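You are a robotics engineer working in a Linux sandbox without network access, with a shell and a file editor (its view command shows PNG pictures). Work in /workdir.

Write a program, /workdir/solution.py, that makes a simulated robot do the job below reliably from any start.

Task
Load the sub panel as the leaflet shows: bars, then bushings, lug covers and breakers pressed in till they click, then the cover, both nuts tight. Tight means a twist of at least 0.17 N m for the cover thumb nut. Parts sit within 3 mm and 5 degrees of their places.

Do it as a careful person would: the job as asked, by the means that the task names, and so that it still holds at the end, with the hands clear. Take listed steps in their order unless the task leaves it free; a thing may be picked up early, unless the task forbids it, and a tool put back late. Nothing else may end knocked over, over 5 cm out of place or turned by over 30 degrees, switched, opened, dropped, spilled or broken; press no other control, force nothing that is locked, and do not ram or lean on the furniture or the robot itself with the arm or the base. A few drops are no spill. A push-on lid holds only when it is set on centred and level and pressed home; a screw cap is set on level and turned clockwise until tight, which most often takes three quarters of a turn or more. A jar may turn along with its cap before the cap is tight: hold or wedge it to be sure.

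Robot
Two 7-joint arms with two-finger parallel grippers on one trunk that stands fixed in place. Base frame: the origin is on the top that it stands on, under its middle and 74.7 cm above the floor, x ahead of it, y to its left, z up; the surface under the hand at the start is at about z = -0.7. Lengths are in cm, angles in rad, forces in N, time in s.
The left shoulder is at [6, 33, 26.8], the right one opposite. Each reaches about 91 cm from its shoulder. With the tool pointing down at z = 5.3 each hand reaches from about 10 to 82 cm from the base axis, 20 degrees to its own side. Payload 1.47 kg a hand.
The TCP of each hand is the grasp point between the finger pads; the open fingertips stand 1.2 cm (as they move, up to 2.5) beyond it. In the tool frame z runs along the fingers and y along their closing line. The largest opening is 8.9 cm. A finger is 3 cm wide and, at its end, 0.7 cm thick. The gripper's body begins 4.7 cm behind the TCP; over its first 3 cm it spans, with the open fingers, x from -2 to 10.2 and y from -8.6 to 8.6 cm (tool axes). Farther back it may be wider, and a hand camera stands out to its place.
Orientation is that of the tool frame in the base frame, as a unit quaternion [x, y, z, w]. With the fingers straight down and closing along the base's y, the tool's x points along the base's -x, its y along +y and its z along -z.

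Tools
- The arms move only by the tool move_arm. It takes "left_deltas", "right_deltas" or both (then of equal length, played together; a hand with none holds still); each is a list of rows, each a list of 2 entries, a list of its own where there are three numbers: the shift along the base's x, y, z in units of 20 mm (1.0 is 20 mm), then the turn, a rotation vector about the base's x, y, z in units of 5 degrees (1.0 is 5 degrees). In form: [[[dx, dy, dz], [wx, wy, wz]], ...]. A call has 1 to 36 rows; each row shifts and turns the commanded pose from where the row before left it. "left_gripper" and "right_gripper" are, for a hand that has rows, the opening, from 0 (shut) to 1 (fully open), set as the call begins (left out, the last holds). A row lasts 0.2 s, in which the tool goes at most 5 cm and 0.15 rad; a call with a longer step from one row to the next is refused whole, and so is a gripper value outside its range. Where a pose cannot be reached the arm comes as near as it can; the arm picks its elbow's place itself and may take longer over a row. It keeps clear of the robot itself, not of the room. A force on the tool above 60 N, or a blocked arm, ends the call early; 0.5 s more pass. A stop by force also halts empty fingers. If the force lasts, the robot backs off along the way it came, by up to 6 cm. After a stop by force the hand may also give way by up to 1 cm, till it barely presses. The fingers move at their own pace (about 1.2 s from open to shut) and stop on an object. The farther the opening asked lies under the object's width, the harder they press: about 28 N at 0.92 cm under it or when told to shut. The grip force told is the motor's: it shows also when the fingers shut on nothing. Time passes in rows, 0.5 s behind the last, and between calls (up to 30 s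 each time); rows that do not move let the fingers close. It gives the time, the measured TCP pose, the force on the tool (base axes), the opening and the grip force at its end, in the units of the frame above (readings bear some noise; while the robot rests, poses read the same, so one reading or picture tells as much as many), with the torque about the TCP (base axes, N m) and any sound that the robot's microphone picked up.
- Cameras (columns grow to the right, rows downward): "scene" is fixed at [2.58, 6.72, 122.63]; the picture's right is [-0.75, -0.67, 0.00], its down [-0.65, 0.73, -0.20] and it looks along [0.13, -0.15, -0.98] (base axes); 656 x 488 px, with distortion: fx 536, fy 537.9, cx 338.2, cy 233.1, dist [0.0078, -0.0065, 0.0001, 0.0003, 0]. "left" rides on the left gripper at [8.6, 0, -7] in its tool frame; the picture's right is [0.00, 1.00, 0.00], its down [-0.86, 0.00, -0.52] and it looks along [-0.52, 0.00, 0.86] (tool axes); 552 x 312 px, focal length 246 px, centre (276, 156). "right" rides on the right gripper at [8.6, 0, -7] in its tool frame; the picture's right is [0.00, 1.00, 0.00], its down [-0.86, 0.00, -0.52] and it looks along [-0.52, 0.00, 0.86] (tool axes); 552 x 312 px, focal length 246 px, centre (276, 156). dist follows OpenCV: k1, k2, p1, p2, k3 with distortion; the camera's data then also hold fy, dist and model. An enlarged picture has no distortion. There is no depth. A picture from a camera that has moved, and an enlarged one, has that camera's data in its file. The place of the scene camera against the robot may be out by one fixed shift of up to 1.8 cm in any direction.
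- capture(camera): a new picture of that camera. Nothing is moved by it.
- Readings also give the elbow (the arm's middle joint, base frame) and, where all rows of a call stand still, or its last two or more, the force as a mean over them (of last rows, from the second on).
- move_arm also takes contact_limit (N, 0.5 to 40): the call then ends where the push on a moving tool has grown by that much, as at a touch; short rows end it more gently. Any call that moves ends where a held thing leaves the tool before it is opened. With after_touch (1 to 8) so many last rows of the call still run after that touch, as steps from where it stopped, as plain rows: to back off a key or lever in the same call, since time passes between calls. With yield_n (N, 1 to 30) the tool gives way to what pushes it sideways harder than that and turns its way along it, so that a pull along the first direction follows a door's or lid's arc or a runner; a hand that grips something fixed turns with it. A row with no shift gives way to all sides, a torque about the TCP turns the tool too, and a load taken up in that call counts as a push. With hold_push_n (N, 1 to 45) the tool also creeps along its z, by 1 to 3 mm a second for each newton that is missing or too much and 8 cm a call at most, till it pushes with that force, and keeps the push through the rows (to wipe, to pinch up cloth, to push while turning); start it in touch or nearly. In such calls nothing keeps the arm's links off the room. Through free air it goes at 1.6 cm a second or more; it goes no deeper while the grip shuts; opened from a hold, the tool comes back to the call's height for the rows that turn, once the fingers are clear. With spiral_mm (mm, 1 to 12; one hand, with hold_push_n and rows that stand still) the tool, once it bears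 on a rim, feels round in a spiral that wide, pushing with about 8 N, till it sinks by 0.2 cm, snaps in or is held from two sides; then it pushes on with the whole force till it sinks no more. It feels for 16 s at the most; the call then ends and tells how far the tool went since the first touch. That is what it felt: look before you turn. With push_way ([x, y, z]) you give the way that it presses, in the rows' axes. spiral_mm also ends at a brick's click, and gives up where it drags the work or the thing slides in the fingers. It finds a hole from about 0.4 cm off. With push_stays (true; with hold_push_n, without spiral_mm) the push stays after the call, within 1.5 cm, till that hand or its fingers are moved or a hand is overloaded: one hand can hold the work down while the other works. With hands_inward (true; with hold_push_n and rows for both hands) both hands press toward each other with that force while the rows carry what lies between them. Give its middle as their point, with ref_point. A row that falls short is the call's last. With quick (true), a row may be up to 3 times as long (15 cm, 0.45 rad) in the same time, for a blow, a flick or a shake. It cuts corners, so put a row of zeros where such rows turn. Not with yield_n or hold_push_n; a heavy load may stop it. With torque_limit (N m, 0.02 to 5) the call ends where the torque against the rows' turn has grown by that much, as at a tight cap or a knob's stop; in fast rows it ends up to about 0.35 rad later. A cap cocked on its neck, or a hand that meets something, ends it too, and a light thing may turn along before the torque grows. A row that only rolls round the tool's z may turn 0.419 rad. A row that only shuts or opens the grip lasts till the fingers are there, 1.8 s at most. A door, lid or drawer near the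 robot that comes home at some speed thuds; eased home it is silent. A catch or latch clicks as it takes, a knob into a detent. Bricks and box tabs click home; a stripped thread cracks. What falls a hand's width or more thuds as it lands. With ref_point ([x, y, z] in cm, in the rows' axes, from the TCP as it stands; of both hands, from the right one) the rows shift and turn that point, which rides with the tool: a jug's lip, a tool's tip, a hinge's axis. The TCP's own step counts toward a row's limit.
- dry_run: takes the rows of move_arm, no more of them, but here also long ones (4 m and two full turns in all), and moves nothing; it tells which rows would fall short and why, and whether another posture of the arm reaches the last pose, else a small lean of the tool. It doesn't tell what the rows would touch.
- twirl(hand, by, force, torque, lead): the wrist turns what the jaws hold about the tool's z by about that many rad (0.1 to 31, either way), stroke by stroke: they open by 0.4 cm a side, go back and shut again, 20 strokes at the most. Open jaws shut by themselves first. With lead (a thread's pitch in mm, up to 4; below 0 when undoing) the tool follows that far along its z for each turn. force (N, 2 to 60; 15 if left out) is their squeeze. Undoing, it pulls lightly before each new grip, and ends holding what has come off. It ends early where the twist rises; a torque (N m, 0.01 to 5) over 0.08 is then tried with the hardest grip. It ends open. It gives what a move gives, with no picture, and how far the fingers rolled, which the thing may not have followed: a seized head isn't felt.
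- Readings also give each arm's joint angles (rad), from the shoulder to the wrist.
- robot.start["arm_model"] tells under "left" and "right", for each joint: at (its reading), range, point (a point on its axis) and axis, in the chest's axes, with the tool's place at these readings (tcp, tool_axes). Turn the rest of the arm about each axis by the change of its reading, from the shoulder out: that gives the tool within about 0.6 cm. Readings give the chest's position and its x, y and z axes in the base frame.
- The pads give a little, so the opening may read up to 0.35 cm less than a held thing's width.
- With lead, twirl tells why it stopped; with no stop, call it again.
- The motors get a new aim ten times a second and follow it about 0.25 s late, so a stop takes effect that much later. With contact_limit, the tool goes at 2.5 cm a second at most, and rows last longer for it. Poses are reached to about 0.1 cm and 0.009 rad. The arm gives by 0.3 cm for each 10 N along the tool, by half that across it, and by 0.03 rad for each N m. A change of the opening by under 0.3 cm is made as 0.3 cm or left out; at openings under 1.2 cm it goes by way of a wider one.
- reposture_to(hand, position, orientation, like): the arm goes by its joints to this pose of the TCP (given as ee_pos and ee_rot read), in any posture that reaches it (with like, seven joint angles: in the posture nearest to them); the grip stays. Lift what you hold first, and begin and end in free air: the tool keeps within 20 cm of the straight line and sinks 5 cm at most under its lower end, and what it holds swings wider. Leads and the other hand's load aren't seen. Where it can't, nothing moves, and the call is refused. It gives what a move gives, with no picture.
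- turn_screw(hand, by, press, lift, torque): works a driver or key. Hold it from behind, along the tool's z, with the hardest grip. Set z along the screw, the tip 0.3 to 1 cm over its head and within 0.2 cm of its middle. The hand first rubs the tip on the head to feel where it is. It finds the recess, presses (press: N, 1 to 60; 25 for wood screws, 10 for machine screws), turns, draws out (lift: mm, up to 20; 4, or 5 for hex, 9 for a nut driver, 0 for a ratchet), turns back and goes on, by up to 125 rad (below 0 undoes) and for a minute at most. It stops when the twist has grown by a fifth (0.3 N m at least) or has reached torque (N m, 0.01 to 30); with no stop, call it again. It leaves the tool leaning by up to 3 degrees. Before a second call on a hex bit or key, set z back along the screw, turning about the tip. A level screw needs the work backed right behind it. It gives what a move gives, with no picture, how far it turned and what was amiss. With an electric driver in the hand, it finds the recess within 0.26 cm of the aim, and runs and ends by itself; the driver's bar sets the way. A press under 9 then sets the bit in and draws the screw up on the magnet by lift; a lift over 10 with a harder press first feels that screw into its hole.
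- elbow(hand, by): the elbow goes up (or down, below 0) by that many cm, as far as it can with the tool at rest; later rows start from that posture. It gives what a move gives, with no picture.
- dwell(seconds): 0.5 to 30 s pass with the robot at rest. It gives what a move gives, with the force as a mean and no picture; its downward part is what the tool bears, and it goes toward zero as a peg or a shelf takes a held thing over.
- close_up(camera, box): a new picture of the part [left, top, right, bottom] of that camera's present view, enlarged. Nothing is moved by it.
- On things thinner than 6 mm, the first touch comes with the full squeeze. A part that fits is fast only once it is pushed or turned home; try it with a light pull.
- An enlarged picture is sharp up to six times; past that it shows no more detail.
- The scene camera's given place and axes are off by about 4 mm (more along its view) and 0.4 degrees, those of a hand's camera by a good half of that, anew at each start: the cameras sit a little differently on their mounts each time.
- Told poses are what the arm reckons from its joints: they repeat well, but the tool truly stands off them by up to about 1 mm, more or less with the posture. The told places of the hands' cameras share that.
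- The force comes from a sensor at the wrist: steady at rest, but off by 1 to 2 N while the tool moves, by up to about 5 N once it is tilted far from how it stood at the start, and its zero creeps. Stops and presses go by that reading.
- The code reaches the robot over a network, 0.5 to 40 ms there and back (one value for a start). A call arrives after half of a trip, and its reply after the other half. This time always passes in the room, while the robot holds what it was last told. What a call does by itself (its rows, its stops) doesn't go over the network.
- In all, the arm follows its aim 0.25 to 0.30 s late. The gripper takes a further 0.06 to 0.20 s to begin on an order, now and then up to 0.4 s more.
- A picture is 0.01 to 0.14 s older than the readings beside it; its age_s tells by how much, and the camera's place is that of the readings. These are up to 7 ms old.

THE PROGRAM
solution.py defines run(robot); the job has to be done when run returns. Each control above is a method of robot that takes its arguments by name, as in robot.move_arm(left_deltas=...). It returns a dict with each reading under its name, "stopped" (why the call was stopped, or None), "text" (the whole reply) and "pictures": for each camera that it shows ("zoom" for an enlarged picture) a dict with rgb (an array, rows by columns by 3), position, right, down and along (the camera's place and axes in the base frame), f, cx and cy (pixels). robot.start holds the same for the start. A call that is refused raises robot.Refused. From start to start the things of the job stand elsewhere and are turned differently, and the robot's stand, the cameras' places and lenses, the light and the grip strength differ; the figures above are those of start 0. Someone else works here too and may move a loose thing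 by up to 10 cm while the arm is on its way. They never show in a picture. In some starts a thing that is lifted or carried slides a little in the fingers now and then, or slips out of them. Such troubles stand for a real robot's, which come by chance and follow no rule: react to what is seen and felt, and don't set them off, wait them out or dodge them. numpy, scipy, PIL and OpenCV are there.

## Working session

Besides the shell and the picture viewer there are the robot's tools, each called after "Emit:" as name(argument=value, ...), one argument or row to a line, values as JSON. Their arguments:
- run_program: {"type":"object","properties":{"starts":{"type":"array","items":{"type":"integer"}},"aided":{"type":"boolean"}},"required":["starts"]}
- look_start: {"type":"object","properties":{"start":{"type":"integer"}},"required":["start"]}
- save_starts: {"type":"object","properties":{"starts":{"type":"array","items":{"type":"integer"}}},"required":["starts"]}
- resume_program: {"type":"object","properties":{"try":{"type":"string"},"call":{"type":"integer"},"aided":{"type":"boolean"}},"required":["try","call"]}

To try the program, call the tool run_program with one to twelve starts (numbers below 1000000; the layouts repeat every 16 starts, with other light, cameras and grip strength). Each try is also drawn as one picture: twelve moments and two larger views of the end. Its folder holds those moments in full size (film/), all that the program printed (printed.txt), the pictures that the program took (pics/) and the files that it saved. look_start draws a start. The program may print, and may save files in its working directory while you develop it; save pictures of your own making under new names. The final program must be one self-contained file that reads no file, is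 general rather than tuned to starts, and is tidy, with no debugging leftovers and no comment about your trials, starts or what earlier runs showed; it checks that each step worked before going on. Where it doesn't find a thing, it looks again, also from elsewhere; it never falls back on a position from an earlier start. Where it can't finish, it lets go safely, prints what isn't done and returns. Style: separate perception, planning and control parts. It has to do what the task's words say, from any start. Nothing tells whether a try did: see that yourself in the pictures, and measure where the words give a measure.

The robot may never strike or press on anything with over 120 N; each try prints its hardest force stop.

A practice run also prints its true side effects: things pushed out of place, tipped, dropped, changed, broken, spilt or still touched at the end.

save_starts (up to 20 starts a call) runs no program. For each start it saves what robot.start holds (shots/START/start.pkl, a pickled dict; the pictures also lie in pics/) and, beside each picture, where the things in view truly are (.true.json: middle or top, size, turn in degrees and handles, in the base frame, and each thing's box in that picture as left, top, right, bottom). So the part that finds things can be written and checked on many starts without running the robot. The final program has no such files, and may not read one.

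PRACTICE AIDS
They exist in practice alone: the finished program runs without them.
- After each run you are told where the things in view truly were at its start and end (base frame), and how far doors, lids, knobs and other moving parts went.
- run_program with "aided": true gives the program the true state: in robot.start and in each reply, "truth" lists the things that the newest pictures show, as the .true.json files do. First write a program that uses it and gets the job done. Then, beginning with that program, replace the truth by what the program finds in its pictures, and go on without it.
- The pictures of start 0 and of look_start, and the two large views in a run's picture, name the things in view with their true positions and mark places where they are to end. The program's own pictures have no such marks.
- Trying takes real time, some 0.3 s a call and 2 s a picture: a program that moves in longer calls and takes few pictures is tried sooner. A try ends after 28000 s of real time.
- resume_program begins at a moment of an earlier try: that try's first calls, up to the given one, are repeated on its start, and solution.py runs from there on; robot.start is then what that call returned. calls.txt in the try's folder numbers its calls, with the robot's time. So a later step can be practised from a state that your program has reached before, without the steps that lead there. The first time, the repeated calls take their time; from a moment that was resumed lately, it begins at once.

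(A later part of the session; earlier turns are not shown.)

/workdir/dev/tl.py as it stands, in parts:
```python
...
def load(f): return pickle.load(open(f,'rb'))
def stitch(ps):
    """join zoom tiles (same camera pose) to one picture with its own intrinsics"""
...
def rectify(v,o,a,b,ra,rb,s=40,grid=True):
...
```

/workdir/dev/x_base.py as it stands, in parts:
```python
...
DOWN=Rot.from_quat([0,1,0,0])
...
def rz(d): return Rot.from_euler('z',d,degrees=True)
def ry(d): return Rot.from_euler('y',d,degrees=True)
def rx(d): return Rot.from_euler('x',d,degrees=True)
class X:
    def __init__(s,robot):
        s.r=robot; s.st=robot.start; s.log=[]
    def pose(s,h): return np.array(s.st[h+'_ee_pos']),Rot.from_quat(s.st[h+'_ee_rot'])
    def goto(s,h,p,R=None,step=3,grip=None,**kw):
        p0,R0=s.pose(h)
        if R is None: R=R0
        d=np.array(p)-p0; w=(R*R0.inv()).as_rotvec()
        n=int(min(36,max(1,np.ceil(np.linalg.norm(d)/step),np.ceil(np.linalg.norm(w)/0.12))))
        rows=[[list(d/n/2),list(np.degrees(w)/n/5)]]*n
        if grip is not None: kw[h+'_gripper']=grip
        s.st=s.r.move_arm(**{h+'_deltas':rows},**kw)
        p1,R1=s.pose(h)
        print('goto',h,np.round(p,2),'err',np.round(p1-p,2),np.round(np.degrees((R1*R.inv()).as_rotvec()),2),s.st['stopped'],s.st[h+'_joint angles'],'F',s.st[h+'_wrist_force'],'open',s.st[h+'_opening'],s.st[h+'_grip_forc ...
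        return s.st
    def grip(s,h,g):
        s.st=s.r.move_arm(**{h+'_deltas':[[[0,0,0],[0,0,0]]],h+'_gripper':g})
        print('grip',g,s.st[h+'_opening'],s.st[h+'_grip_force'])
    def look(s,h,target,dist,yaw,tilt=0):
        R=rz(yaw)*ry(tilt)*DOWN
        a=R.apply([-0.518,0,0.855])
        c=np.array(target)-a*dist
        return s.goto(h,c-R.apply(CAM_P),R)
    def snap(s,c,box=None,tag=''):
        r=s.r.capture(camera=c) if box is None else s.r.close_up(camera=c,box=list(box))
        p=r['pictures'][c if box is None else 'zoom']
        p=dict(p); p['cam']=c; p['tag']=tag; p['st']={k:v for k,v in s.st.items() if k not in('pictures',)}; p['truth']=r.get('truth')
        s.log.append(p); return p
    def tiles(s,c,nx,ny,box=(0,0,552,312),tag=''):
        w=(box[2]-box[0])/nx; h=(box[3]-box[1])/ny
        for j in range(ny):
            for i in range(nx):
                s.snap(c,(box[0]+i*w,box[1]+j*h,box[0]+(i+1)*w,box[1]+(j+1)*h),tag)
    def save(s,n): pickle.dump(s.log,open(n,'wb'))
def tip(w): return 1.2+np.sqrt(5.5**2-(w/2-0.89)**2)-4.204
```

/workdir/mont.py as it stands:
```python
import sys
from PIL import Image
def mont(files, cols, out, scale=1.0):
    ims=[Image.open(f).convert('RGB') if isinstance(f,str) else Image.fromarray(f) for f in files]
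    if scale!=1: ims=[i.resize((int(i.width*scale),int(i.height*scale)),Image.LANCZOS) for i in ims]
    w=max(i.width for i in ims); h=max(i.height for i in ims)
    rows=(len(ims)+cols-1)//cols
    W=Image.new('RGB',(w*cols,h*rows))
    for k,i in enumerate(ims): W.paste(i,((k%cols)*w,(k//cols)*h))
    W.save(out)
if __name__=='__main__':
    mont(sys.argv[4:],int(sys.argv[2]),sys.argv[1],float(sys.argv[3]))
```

Emit:
run_program(
  starts=[4],
  aided=true,
)

```text
start 4: the program ran to its end; ended at 82 s after 54 calls; force stops 4, the hardest at 85 N; side effects: none; picture: runs/005_start4/film.png
truly, at the start (base frame, cm): silver neutral bar middle [33.1, -47.7, 0.2], turned 152.0 degrees; copper ground bar middle [53.5, -38.9, 0.2], turned -28.0 degrees; gray panel cover middle [31.2, 44.5, 2.1], turned 99.0 degrees; black double breaker middle [15.0, 6.6, 1.9], turned -15.0 degrees; gray single breaker middle [12.5, -4.8, 0.7], turned 9.0 degrees; black single breaker middle [47.8, -12.5, 0.7], turned 44.0 degrees; gray double breaker middle [57.8, -27.8, 1.9], turned -46.0 degrees; white single breaker middle [28.8, -29.9, 0.7], turned -28.0 degrees; black single breaker middle [41.1, -27.1, 0.7], turned -128.0 degrees; black cable bushing middle [43.6, 16.6, 0.6], turned -4.0 degrees; yellow lug cover middle [48.2, 2.8, 0.5], turned -122.0 degrees; cover thumb nut middle [47.2, 34.2, 0.2], turned -25.0 degrees; black cable bushing middle [54.2, 5.1, 0.6], turned -23.0 degrees; yellow lug cover middle [49.3, 24.2, 0.5], turned -166.0 degrees; leaflet middle [68.2, -0.2, 12.7], turned -90.0 degrees
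truly, at the end (base frame, cm): silver neutral bar middle [33.1, -47.7, 0.2], turned 152.0 degrees; copper ground bar middle [53.5, -38.9, 0.2], turned -28.0 degrees; gray panel cover middle [31.2, 44.5, 2.1], turned 99.0 degrees; black double breaker middle [15.0, 6.6, 1.9], turned -15.0 degrees; gray single breaker middle [12.5, -4.8, 0.7], turned 9.0 degrees; black single breaker middle [47.8, -12.5, 0.7], turned 44.0 degrees; gray double breaker middle [57.8, -27.8, 1.9], turned -46.0 degrees; white single breaker middle [28.8, -29.9, 0.7], turned -28.0 degrees; black single breaker middle [41.1, -27.1, 0.7], turned -128.0 degrees; black cable bushing middle [43.6, 16.6, 0.6], turned -4.0 degrees; yellow lug cover middle [48.2, 2.8, 0.5], turned -122.0 degrees; cover thumb nut middle [47.2, 34.2, 0.2], turned -23.0 degrees; black cable bushing middle [54.1, 4.9, 0.6], turned -25.0 degrees; yellow lug cover middle [49.4, 24.0, 0.5], turned -166.0 degrees; panel cover rest middle [32.1, 39.9, 0.1], turned -85.0 degrees; leaflet middle [68.2, -0.2, 12.7], turned -90.0 degrees
ft [42 18 26] err [-0.06 -0.03 -0.05] [-0.2  -0.26  0.14] None [1.037, -0.351, -0.567, 2.244, -0.199, 1.199, -2.327] F [-0.3, 0.3, 0.2] open 2.09 28.2
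goto left [49.3  24.2  10.79] err [ 0.02  0.17 -0.05] [0.11 0.01 0.25] None [0.956, 0.12, -0.763, 2.314, 0.122, 0.744, -2.787] F [0.2, 0.2, 0.2] open 2.09 28.1
goto left [49.3  24.2   2.84] err [ 0.05 -0.22  0.01] [ 0.09  0.24 -0.45] None [0.873, 0.354, -0.644, 2.332, 0.4, 0.564, -2.991] F [-0.1, 0.2, 0.4] open 2.09 27.7
grip 0.4054054054054054 3.57 0.2
goto left [49.3  24.2  10.79] err [-0.03 -0.01 -0.01] [ 0.03 -0.23  0.01] None [0.96, 0.117, -0.763, 2.318, 0.117, 0.74, -2.782] F [0.4, 0.0, 0.5] open 3.57 0.1
goto left [44.2 34.2 16. ] err [-0.02  0.04 -0.08] [-0.11  0.23  0.11] None [0.845, -0.302, -0.853, 2.456, -0.286, 0.911, -2.946] F [0.2, 0.2, -0.1] open 4.23 0.1
goto left [47.2 34.2  6. ] err [ 0.09 -0.05  0.01] [0.   0.11 0.11] None [1.97, -0.284, -2.023, 2.433, -0.44, 0.632, -2.845] F [0.0, 0.3, 0.4] open 4.23 0.1
goto left [47.2  34.2   2.48] err [ 0.01  0.01 -0.03] [0.   0.   0.11] None [2.101, -0.398, -2.185, 2.428, -0.628, 0.567, -2.714] F [-0.1, 0.0, 0.2] open 4.23 0.1
grip 0 2.52 27.7
goto left [47.2  34.2  10.48] err [-0.07 -0.01 -0.04] [ 0.23 -0.11 -0.46] None [1.567, -0.295, -1.59, 2.414, -0.438, 0.771, -2.85] F [0.0, -0.1, -0.3] open 2.52 27.4
goto left [42 18 26] err [ 0.07  0.09 -0.03] [ 0.11 -0.23  0.  ] None [1.372, -0.457, -0.841, 2.231, -0.358, 1.246, -2.438] F [0.2, 0.4, -0.5] open 2.52 28.3
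goto left [36 16 26] err [ 0.03 -0.02 -0.02] [-0.08 -0.24  0.  ] None [1.045, -0.503, -0.447, 2.375, -0.225, 1.23, -0.846] F [0.1, 0.2, 0.0] open 2.52 28.0
goto left [36.  17.5 25.5] err [ 0.06 -0.05  0.01] [-0.2   0.4   0.08] None [1.08, -1.002, -0.986, 2.709, 0.075, 0.846, -1.333] F [0.3, 0.1, -0.2] open 2.52 27.7
goto left [42 18 26] err [ 0.02  0.1  -0.05] [-0.11 -0.11 -0.34] None [1.641, -0.641, -1.012, 2.213, -0.548, 1.34, -2.278] F [0.1, 0.4, -0.3] open 2.52 28.3
goto left [47.2  34.2  10.48] err [ 0.07 -0.06  0.03] [-0.23 -0.23  0.34] None [1.59, -0.731, -1.546, 2.36, -0.894, 1.023, -2.513] F [-0.2, 0.4, -0.1] open 2.52 27.7
goto left [47.2  34.2   2.53] err [-0.01  0.02  0.  ] [ 0.34  0.11 -0.23] None [1.799, -0.771, -1.855, 2.372, -1.084, 0.867, -2.419] F [0.1, 0.3, -0.1] open 2.52 28.0
grip 0.47297297297297297 4.23 0.0
goto left [47.2  34.2  10.48] err [-0.06  0.    0.03] [-0.11 -0.11  0.34] None [1.585, -0.723, -1.545, 2.363, -0.887, 1.019, -2.517] F [-0.1, 0.2, 0.1] open 4.23 0.0
```

```bash
cd /workdir/dev; head -16 ../runs/005_start4/printed.txt | cut -c1-250; python3 -c "
from tl import *
L=load('/workdir/runs/005_start4/x3.pkl')
mont([L[4*j+i]['rgb'] for i in range(4) for j in range(3)],3,'/tmp/m3.png')
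"
```

```text
goto right [ 36 -20  30] err [-0.02  0.    0.03] [-0.23 -0.23  0.23] None [1.124, -0.632, -0.539, 2.307, -0.318, 1.403, -2.416] F [0.0, 0.0, 0.3] open 8.87 0.0
goto right [36.    6.44 27.69] err [-0.02  0.05 -0.01] [-0.21  0.02 -0.36] None [-0.077, -0.339, 0.705, 2.442, 1.555, 0.923, 1.203] F [-0.2, 0.0, 0.2] open 8.87 0.1
goto left [51.2  5.1 16. ] err [-1.31 -1.15  1.86] [-1.26 -0.46 -1.83] stopped in row 10 (left hand): the force on the tool passed its limit at 61 N (the readings are from after the stop) (hand on the other arm); the commanded pose is now the measure
goto left [54.2  5.1  6. ] err [-3.46 -2.43  8.87] [-0.92  0.34 -1.83] stopped in row 4 (left hand): the force on the tool passed its limit at 82 N (the readings are from after the stop) (hand on the other arm); the commanded pose is now the measured
goto left [54.2   5.1   3.17] err [-2.72 -3.19  9.18] [-0.92  0.46 -1.26] stopped in row 4 (right hand): the force on the tool passed its limit at 85 N (the readings are from after the stop) (hand on the other arm); the commanded pose is now the meas
grip 0 0.0 22.2
goto left [54.2   5.1  11.17] err [-1.33 -1.91  0.85] [ 0.8  -1.15  0.11] None [0.71, 0.398, -0.152, 1.848, 0.047, 0.892, -2.599] F [-32.6, -14.8, 20.8] open 0.0 21.8
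goto left [42 18 26] err [ 1.45  1.9  -0.94] [-0.46  1.26  0.  ] None [0.567, -0.25, -0.218, 2.225, -0.042, 1.178, -2.77] F [0.0, 0.2, 0.1] open 0.0 21.9
goto left [36 16 26] err [0.03 0.   0.05] [-0.08 -0.24  0.16] None [0.429, -0.45, 0.073, 2.379, 0.033, 1.208, -1.082] F [-0.1, 0.4, 0.1] open 0.0 21.9
goto left [36.  17.5 25.5] err [-0.02  0.    0.04] [ 0.17  0.11 -0.14] None [0.569, -0.632, -0.532, 2.667, 0.665, 1.038, -1.812] F [0.1, 0.2, 0.0] open 0.0 21.5
goto left [42 18 26] err [-0.07 -0.11 -0.01] [ 0.    0.   -0.11] None [0.827, -0.312, -0.384, 2.243, -0.124, 1.192, -2.637] F [-0.1, 0.1, 0.0] open 0.0 21.9
goto left [54.2   5.1  11.17] err [0.06 0.11 0.01] [0.11 0.34 0.  ] None [0.84, 0.443, -0.358, 1.829, 0.194, 0.908, -2.747] F [-0.5, -0.1, 0.3] open 0.0 21.9
goto left [54.2   5.1   3.22] err [-0.07 -0.21  0.97] [-0.11  0.11  0.  ] stopped in row 3 (left hand): the force on the tool passed its limit at 60 N (the readings are from after the stop); the commanded pose is now the measured one [0.801, 0.562, -
grip 0.4954954954954955 4.41 0.0
goto left [54.2   5.1  11.17] err [-0.02  0.07 -0.05] [0.   0.11 0.  ] None [0.803, 0.435, -0.314, 1.838, 0.169, 0.895, -2.731] F [-0.1, 0.4, 0.1] open 4.41 0.0
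goto left [46.3 24.2 16. ] err [-0.05 -0.04  0.05] [-0.11 -0.01  0.14] None [0.67, -0.113, -0.449, 2.361, -0.063, 0.883, -2.632] F [0.1, 0.0, 0.0] open 3.6 0.0
```

View /tmp/m3.png

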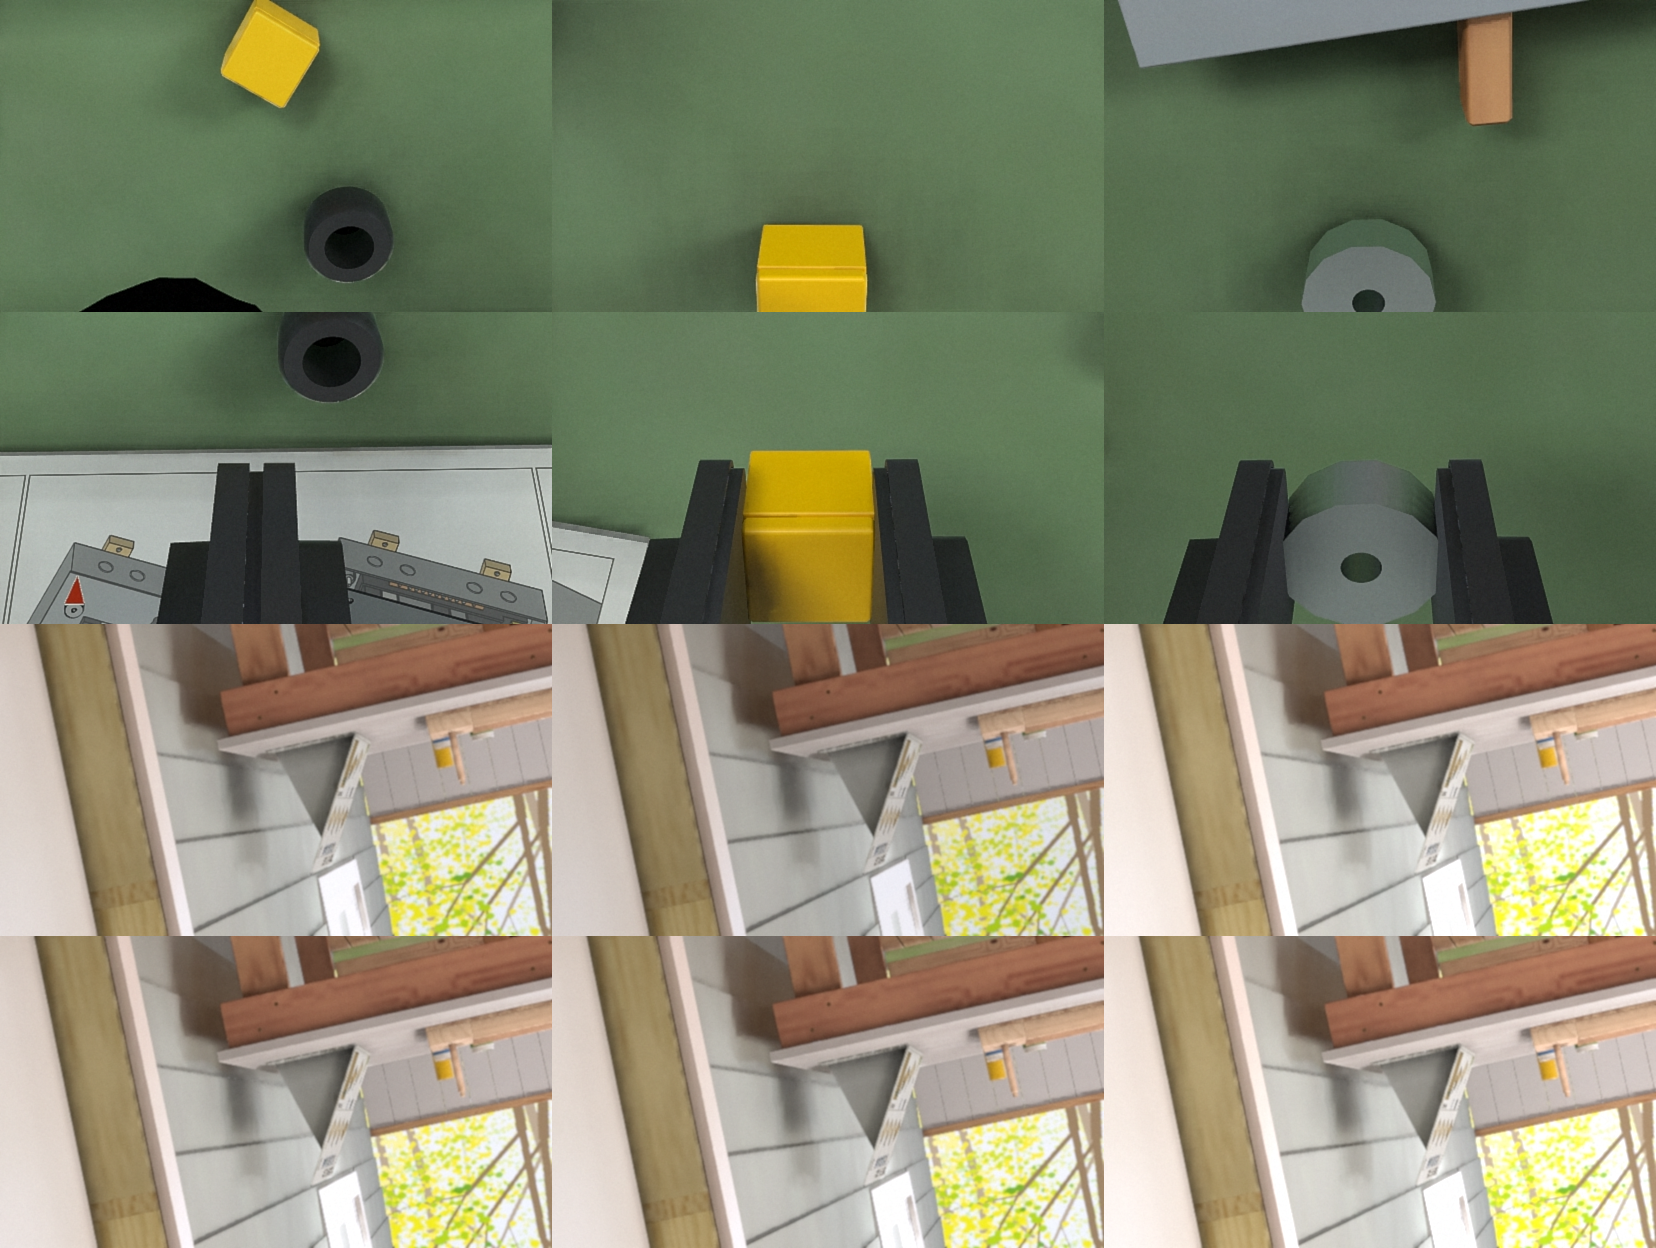

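```bash
cd /workdir/dev; python3 - <<'EOF'
s=open('x_base.py').read()
s=s.replace("s.r=robot; s.st=robot.start; s.log=[]","s.r=robot; s.st=robot.start; s.log=[]; s.cmd={h:s.pose(h) for h in ('left','right')}")
s=s.replace("p0,R0=s.pose(h)\n","p0,R0=s.cmd[h]\n")
s=s.replace("        p1,R1=s.pose(h)\n","        p1,R1=s.pose(h)\n        s.cmd[h]=(p1,R1) if s.st['stopped'] else (np.array(p,float),R)\n")
s=s.replace("    def grip(s","    def repo(s,h,p,R,like=None):\n        kw={} if like is None else {'like':list(like)}\n        s.st=s.r.reposture_to(hand=h,position=[float(a) for a in p],orientation=list(R.as_quat()),**kw); s.cmd[h]=s.pose(h)\n    def grip(s")
open('x_base.py','w').write(s)
EOF
cat > x3.py <<'EOF'
def run(robot):
    x=X(robot)
    x.goto('right',[36,-20,30],DOWN)
    x.repo('right',[36,-22,30],rz(90)*ry(-40)*DOWN)
    for name,p,yaw,w,h in (('bush',[54.2,5.1],0,2.9,1.3),('lug',[49.3,24.2],14,2.1,0.9),('nut',[47.2,34.2],0,2.7,0.6)):
        R=rz(yaw)*DOWN
        x.goto('left',[p[0]-3,p[1],16],R,grip=(w+1.5)/8.88)
        x.goto('left',p+[6],R)
        z=-0.6+h+tip(w)
        x.goto('left',p+[z],R)
        x.grip('left',0)
        x.goto('left',p+[z+8],R)
        x.snap('left',(184,130,368,234),tag=name+'held')
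        x.goto('left',[42,18,26],R)
        x.goto('left',[36,16,26],rz(90)*DOWN)
        x.look('right',[36,16,23.5],24,90,-59)
        x.snap('right',(230,130,322,182),tag=name+'side')
        x.goto('left',[36,17.9,25.1],rx(-50)*rz(90)*DOWN)
        x.snap('right',(230,130,322,182),tag=name+'below')
        x.look('right',[36,16,23.5],44,90,-59)
        x.goto('left',[42,18,26],R)
        x.goto('left',p+[z+8],R)
        x.goto('left',p+[z+0.05],R)
        x.grip('left',(w+1.5)/8.88)
        x.goto('left',p+[z+8],R)
    x.save('x3.pkl')
EOF
cat x_base.py x3.py > ../solution.py
```

```text
(no output)
```

Emit:
run_program(
  starts=[4],
  aided=true,
)

```text
start 4: the program ran to its end; ended at 88 s after 56 calls; force stops 0; side effects: none; picture: runs/006_start4/film.png
truly, at the start (base frame, cm): silver neutral bar middle [33.1, -47.7, 0.2], turned 152.0 degrees; copper ground bar middle [53.5, -38.9, 0.2], turned -28.0 degrees; gray panel cover middle [31.2, 44.5, 2.1], turned 99.0 degrees; black double breaker middle [15.0, 6.6, 1.9], turned -15.0 degrees; gray single breaker middle [12.5, -4.8, 0.7], turned 9.0 degrees; black single breaker middle [47.8, -12.5, 0.7], turned 44.0 degrees; gray double breaker middle [57.8, -27.8, 1.9], turned -46.0 degrees; white single breaker middle [28.8, -29.9, 0.7], turned -28.0 degrees; black single breaker middle [41.1, -27.1, 0.7], turned -128.0 degrees; black cable bushing middle [43.6, 16.6, 0.6], turned -4.0 degrees; yellow lug cover middle [48.2, 2.8, 0.5], turned -122.0 degrees; cover thumb nut middle [47.2, 34.2, 0.2], turned -25.0 degrees; black cable bushing middle [54.2, 5.1, 0.6], turned -23.0 degrees; yellow lug cover middle [49.3, 24.2, 0.5], turned -166.0 degrees; leaflet middle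 [68.2, -0.2, 12.7], turned -90.0 degrees
truly, at the end (base frame, cm): copper ground bar middle [53.5, -38.9, 0.2], turned -28.0 degrees; gray panel cover middle [31.2, 44.5, 2.1], turned 99.0 degrees; black double breaker middle [15.0, 6.6, 1.9], turned -15.0 degrees; gray single breaker middle [12.5, -4.8, 0.7], turned 9.0 degrees; black single breaker middle [47.8, -12.5, 0.7], turned 44.0 degrees; gray double breaker middle [57.8, -27.8, 1.9], turned -46.0 degrees; white single breaker middle [28.8, -29.9, 0.7], turned -28.0 degrees; black single breaker middle [41.1, -27.1, 0.7], turned -128.0 degrees; black cable bushing middle [43.6, 16.6, 0.6], turned -4.0 degrees; yellow lug cover middle [48.2, 2.8, 0.5], turned -122.0 degrees; cover thumb nut middle [44.9, 43.8, 0.2], turned -25.0 degrees; black cable bushing middle [54.2, 5.2, 0.6], turned -22.0 degrees; yellow lug cover middle [49.2, 24.3, 0.5], turned -166.0 degrees; panel cover rest middle [32.1, 39.9, 0.1], turned -85.0 degrees; leaflet middle [68.2, -0.2, 12.7], turned -90.0 degrees
goto left [49.3  24.2   2.84] err [-0.02  0.12  0.03] [-0.03  0.23  0.14] None [0.925, 0.367, -0.7, 2.335, 0.445, 0.571, -3.019] F [-0.1, 0.1, 0.4] open 2.09 27.7
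grip 0.4054054054054054 3.57 0.0
goto left [49.3  24.2  10.79] err [-0.03  0.16  0.06] [-0.01  0.11  0.14] None [0.963, 0.119, -0.771, 2.314, 0.122, 0.749, -2.789] F [-0.1, 0.1, 0.2] open 3.57 0.0
goto left [44.2 34.2 16. ] err [-0.06  0.13  0.08] [-0.34 -0.23  0.11] None [0.81, -0.304, -0.824, 2.459, -0.276, 0.908, -2.958] F [-0.1, 0.1, 0.1] open 4.23 0.1
goto left [47.2 34.2  6. ] err [-0.03  0.1   0.03] [-0.23  0.11  0.  ] None [1.957, -0.283, -2.014, 2.436, -0.436, 0.628, -2.854] F [-0.3, 0.2, 0.4] open 4.23 0.1
goto left [47.2  34.2   2.48] err [0.   0.12 0.04] [-0.23  0.    0.11] None [2.093, -0.396, -2.18, 2.428, -0.623, 0.567, -2.723] F [0.0, 0.2, 0.3] open 4.23 0.1
grip 0 0.0 22.4
goto left [47.2  34.2  10.48] err [0.01 0.08 0.01] [0.   0.11 0.11] None [1.578, -0.297, -1.602, 2.405, -0.433, 0.777, -2.848] F [-0.1, 0.4, 0.2] open 0.0 22.6
goto left [42 18 26] err [-0.08  0.04  0.09] [0.11 0.11 0.11] None [1.374, -0.459, -0.84, 2.227, -0.354, 1.253, -2.436] F [0.1, 0.2, 0.0] open 0.0 22.7
goto left [36 16 26] err [-0.07  0.11  0.09] [-0.32 -0.16  0.  ] None [1.035, -0.51, -0.44, 2.377, -0.22, 1.234, -0.853] F [-0.1, 0.1, 0.3] open 0.0 22.6
goto right [36.    2.44 27.18] err [0.12 0.1  0.02] [ 0.08 -0.01  0.18] None [-0.644, -0.702, 1.002, 2.515, 1.686, 1.415, 1.166] F [0.1, -0.3, -0.2] open 8.87 0.0
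goto left [36.  17.9 25.1] err [-0.05  0.11  0.05] [-0.23  0.07  0.15] None [1.059, -1.009, -0.991, 2.717, 0.068, 0.852, -1.349] F [0.3, 0.0, -0.2] open 0.0 22.0
goto right [ 36.   -17.56  27.11] err [ 0.06 -0.07  0.01] [ 0.04 -0.05  0.25] None [-0.853, -0.588, 0.574, 2.597, 1.194, 1.714, 0.876] F [0.1, 0.2, 0.0] open 8.87 0.0
goto left [42 18 26] err [0.   0.18 0.1 ] [-0.23  0.11  0.  ] None [1.653, -0.658, -1.018, 2.208, -0.559, 1.354, -2.264] F [0.1, 0.0, 0.4] open 0.0 22.9
goto left [47.2  34.2  10.48] err [-0.03  0.15  0.11] [-0.23  0.23  0.  ] None [1.588, -0.74, -1.545, 2.354, -0.894, 1.038, -2.522] F [0.2, 0.0, 0.2] open 0.0 22.3
goto left [47.2  34.2   2.53] err [-0.02  0.17  0.04] [-0.11  0.23  0.11] None [1.787, -0.782, -1.85, 2.37, -1.082, 0.873, -2.423] F [0.0, 0.0, 0.2] open 0.0 22.6
grip 0.47297297297297297 4.21 0.0
goto left [47.2  34.2  10.48] err [-0.04  0.21  0.09] [-0.11  0.11  0.  ] None [1.585, -0.731, -1.545, 2.358, -0.888, 1.031, -2.525] F [-0.1, 0.2, 0.1] open 4.21 0.1
```

```bash
cd /workdir/dev; python3 -c "
from tl import *
L=load('/workdir/runs/006_start4/x3.pkl')
ims=[]
for j in range(3):
    q=L[3*j+1]; st=q['st']; R=Rot.from_quat(st['left_ee_rot']).as_matrix(); p=np.array(st['left_ee_pos'])
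    ims.append(rectify(q,p,R[:,1],R[:,2],(-2.7,2.7),(1,4.5),100))
mont([L[3*j]['rgb'] for j in range(3)]+ims+[L[3*j+2]['rgb'][::-1,::-1] for j in range(3)],3,'/tmp/m3.png')
"
```

```text
(no output)
```

View /tmp/m3.png

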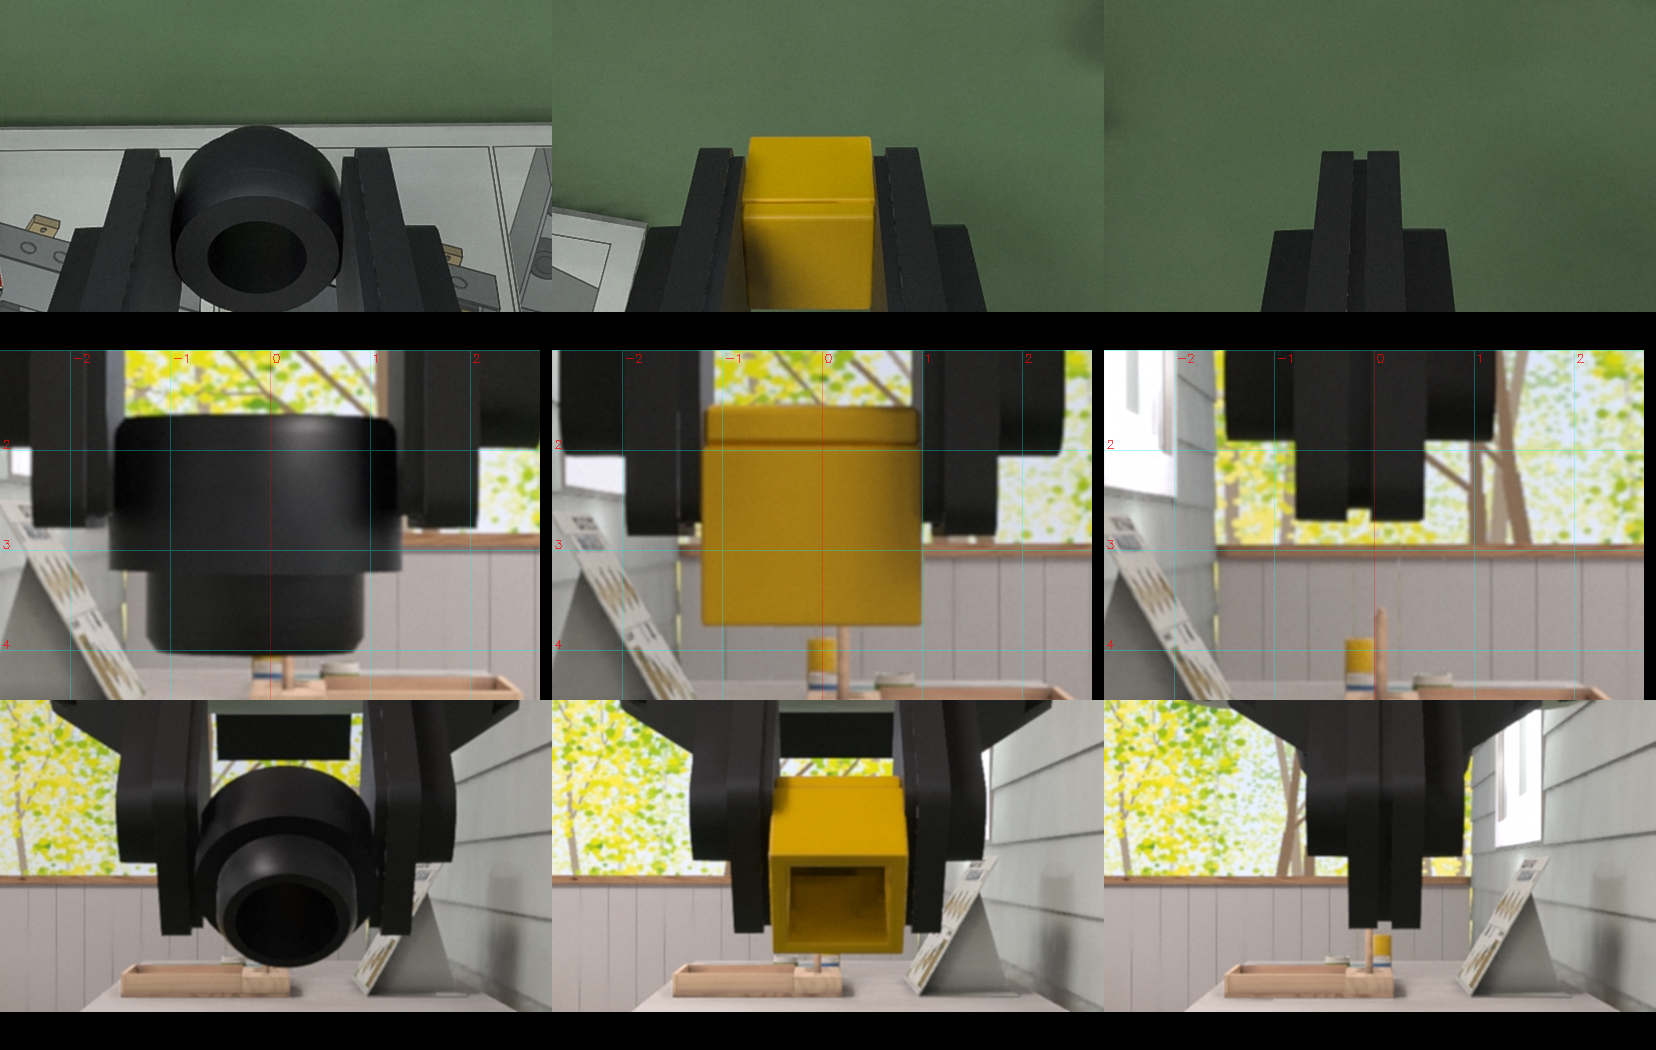

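```bash
cd /workdir/dev; cat > x4.py <<'EOF'
def run(robot):
    x=X(robot)
    x.goto('left',[35,40,32],DOWN)
    T=[28.8,-29.9,0.7]
    for yaw,tilt in ((0,31),(-28,-20),(-118,-20)):
        x.look('right',T,24,yaw,tilt)
        x.snap('right',(206,116,346,196),tag='white')
    x.goto('right',[36,-36,26],DOWN)
    T=[41.1,-27.1,0.7]
    for yaw,tilt in ((0,31),(50,-20),(-38,-20)):
        x.look('right',T,24,yaw,tilt)
        x.snap('right',(206,116,346,196),tag='black')
    for T,yaw in (([33.1,-47.7,0.2],-118),([53.5,-38.9,0.2],-118)):
        for tilt in (31,-10):
            x.look('right',T,26,yaw,tilt)
            x.tiles('right',2,1,(196,133,356,179),tag='bar')
    T=[31.2,44.5,2.1]
    for yaw,tilt in ((9,31),(9,-10)):
        x.look('left',T,30,yaw,tilt)
        x.tiles('left',2,2,(116,66,436,246),tag='cover')
    x.save('x4.pkl')
EOF
cat x_base.py x4.py > ../solution.py
```

```text
(no output)
```

Emit:
run_program(
  starts=[4],
  aided=true,
)

```text
start 4: the program ran to its end; ended at 35 s after 36 calls; force stops 0; side effects: none; picture: runs/007_start4/film.png
truly, at the start (base frame, cm): silver neutral bar middle [33.1, -47.7, 0.2], turned 152.0 degrees; copper ground bar middle [53.5, -38.9, 0.2], turned -28.0 degrees; gray panel cover middle [31.2, 44.5, 2.1], turned 99.0 degrees; black double breaker middle [15.0, 6.6, 1.9], turned -15.0 degrees; gray single breaker middle [12.5, -4.8, 0.7], turned 9.0 degrees; black single breaker middle [47.8, -12.5, 0.7], turned 44.0 degrees; gray double breaker middle [57.8, -27.8, 1.9], turned -46.0 degrees; white single breaker middle [28.8, -29.9, 0.7], turned -28.0 degrees; black single breaker middle [41.1, -27.1, 0.7], turned -128.0 degrees; black cable bushing middle [43.6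, 16.6, 0.6], turned -4.0 degrees; yellow lug cover middle [48.2, 2.8, 0.5], turned -122.0 degrees; cover thumb nut middle [47.2, 34.2, 0.2], turned -25.0 degrees; black cable bushing middle [54.2, 5.1, 0.6], turned -23.0 degrees; yellow lug cover middle [49.3, 24.2, 0.5], turned -166.0 degrees; leaflet middle [68.2, -0.2, 12.7], turned -90.0 degrees
truly, at the end (base frame, cm): silver neutral bar middle [33.1, -47.7, 0.2], turned 152.0 degrees; copper ground bar middle [53.5, -38.9, 0.2], turned -28.0 degrees; gray panel cover middle [31.2, 44.5, 2.1], turned 99.0 degrees; black double breaker middle [15.0, 6.6, 1.9], turned -15.0 degrees; gray single breaker middle [12.5, -4.8, 0.7], turned 9.0 degrees; black single breaker middle [47.8, -12.5, 0.7], turned 44.0 degrees; gray double breaker middle [57.8, -27.8, 1.9], turned -46.0 degrees; white single breaker middle [28.8, -29.9, 0.7], turned -28.0 degrees; black single breaker middle [41.1, -27.1, 0.7], turned -128.0 degrees; black cable bushing middle [43.6, 16.6, 0.6], turned -4.0 degrees; yellow lug cover middle [48.2, 2.8, 0.5], turned -122.0 degrees; cover thumb nut middle [47.2, 34.2, 0.2], turned -25.0 degrees; black cable bushing middle [54.2, 5.1, 0.6], turned -23.0 degrees; yellow lug cover middle [49.3, 24.2, 0.5], turned -166.0 degrees; panel cover rest middle [32.1, 39.9, 0.1], turned -85.0 degrees; leaflet middle [68.2, -0.2, 12.7], turned -90.0 degrees
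goto left [35 40 32] err [ 0.04 -0.07  0.02] [-0.11  0.    0.  ] None [0.703, -0.829, -0.618, 2.3, -0.438, 1.567, -2.885] F [-0.2, 0.0, -0.1] open 8.87 0.0
goto right [ 32.48 -29.9   14.26] err [-0.05 -0.03  0.07] [ 0.03 -0.15  0.11] None [1.215, -0.246, -1.105, 2.409, -0.127, 1.388, -2.902] F [-0.4, 0.4, 0.1] open 8.87 0.1
goto right [ 21.54 -26.04  12.09] err [0.01 0.07 0.08] [ 0.65 -0.35 -0.08] None [1.749, -1.934, -0.789, 3.166, -1.105, 2.11, -1.023] F [0.2, 0.4, 0.1] open 8.87 0.0
goto right [ 32.66 -22.64  12.09] err [-0.04 -0.05  0.03] [-0.34 -0.05 -0.08] None [2.012, -1.15, -1.292, 2.482, -0.998, 1.742, 0.293] F [-0.3, -0.2, 0.2] open 8.87 0.0
goto right [ 36 -36  26] err [ 0.   -0.02 -0.03] [ 0.11  0.   -0.11] None [1.808, -1.758, -0.73, 2.334, -1.052, 2.286, -2.025] F [-0.1, 0.4, -0.1] open 8.87 0.1
goto right [ 44.78 -27.1   14.26] err [-0.01 -0.01 -0.07] [-0.14  0.32 -0.08] None [2.236, -1.7, -1.215, 1.794, -1.096, 2.253, -2.011] F [-0.3, -0.1, -0.2] open 8.87 0.0
goto right [ 35.81 -33.4   12.09] err [0.77 0.75 0.2 ] [-2.24  4.48 -4.47] None [1.288, -2.018, -1.237, 2.759, -1.428, 1.836, -3.06] F [0.0, 0.0, 0.1] open 8.87 0.1
goto right [ 34.62 -22.04  12.09] err [0.75 0.68 0.24] [ 4.42  2.37 -4.76] None [1.81, -1.222, -1.162, 2.717, -1.302, 1.541, -0.949] F [0.0, -0.1, 0.2] open 8.87 0.1
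goto right [ 31.38 -50.94  15.76] err [0.76 0.73 0.18] [ 5.17 -0.32 -4.66] None [0.606, -1.67, -1.328, 2.512, -0.89, 1.482, -0.974] F [-0.1, 0.3, 0.3] open 8.87 0.0
goto right [ 36.59 -41.13  14.35] err [0.82 0.72 0.2 ] [ 3.59 -3.14 -4.74] None [1.168, -1.091, -1.162, 2.564, -1.026, 1.456, -0.358] F [-0.2, 0.1, 0.2] open 8.87 0.0
goto right [ 51.78 -42.14  15.76] err [0.77 0.62 0.17] [ 5.12 -0.13 -4.36] None [1.346, -1.473, -1.452, 2.206, -1.021, 1.124, -0.661] F [-0.2, 0.5, 0.2] open 8.87 0.0
goto right [ 56.99 -32.33  14.35] err [0.75 0.65 0.26] [ 3.28 -3.34 -5.06] None [2.08, -0.99, -1.63, 1.85, -1.065, 1.457, -0.271] F [-0.1, 0.1, 0.0] open 8.87 0.1
goto left [34.81 45.07 21.66] err [ 0.03 -0.07 -0.05] [ 0.15  0.21 -0.23] None [1.248, -0.541, -1.374, 2.107, -0.426, 1.738, -2.875] F [0.4, 0.0, 0.6] open 8.87 0.0
goto left [21.25 42.92 19.26] err [ 0.08 -0.07 -0.  ] [ 0.41 -0.44 -0.1 ] None [0.267, -1.735, -0.62, 2.976, -0.705, 1.696, -2.833] F [-0.3, 0.5, 0.1] open 8.87 0.1
```

```bash
cd /workdir/dev; python3 -c "
from tl import *
L=load('/workdir/runs/007_start4/x4.pkl')
mont([l['rgb'] for l in L[:6]],3,'/tmp/m1.png')
mont([stitch(L[6+2*j:8+2*j])['rgb'] for j in range(4)],1,'/tmp/m2.png')
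mont([stitch(L[14+4*j:18+4*j])['rgb'] for j in range(2)],1,'/tmp/m3.png')
"
```

```text
(no output)
```

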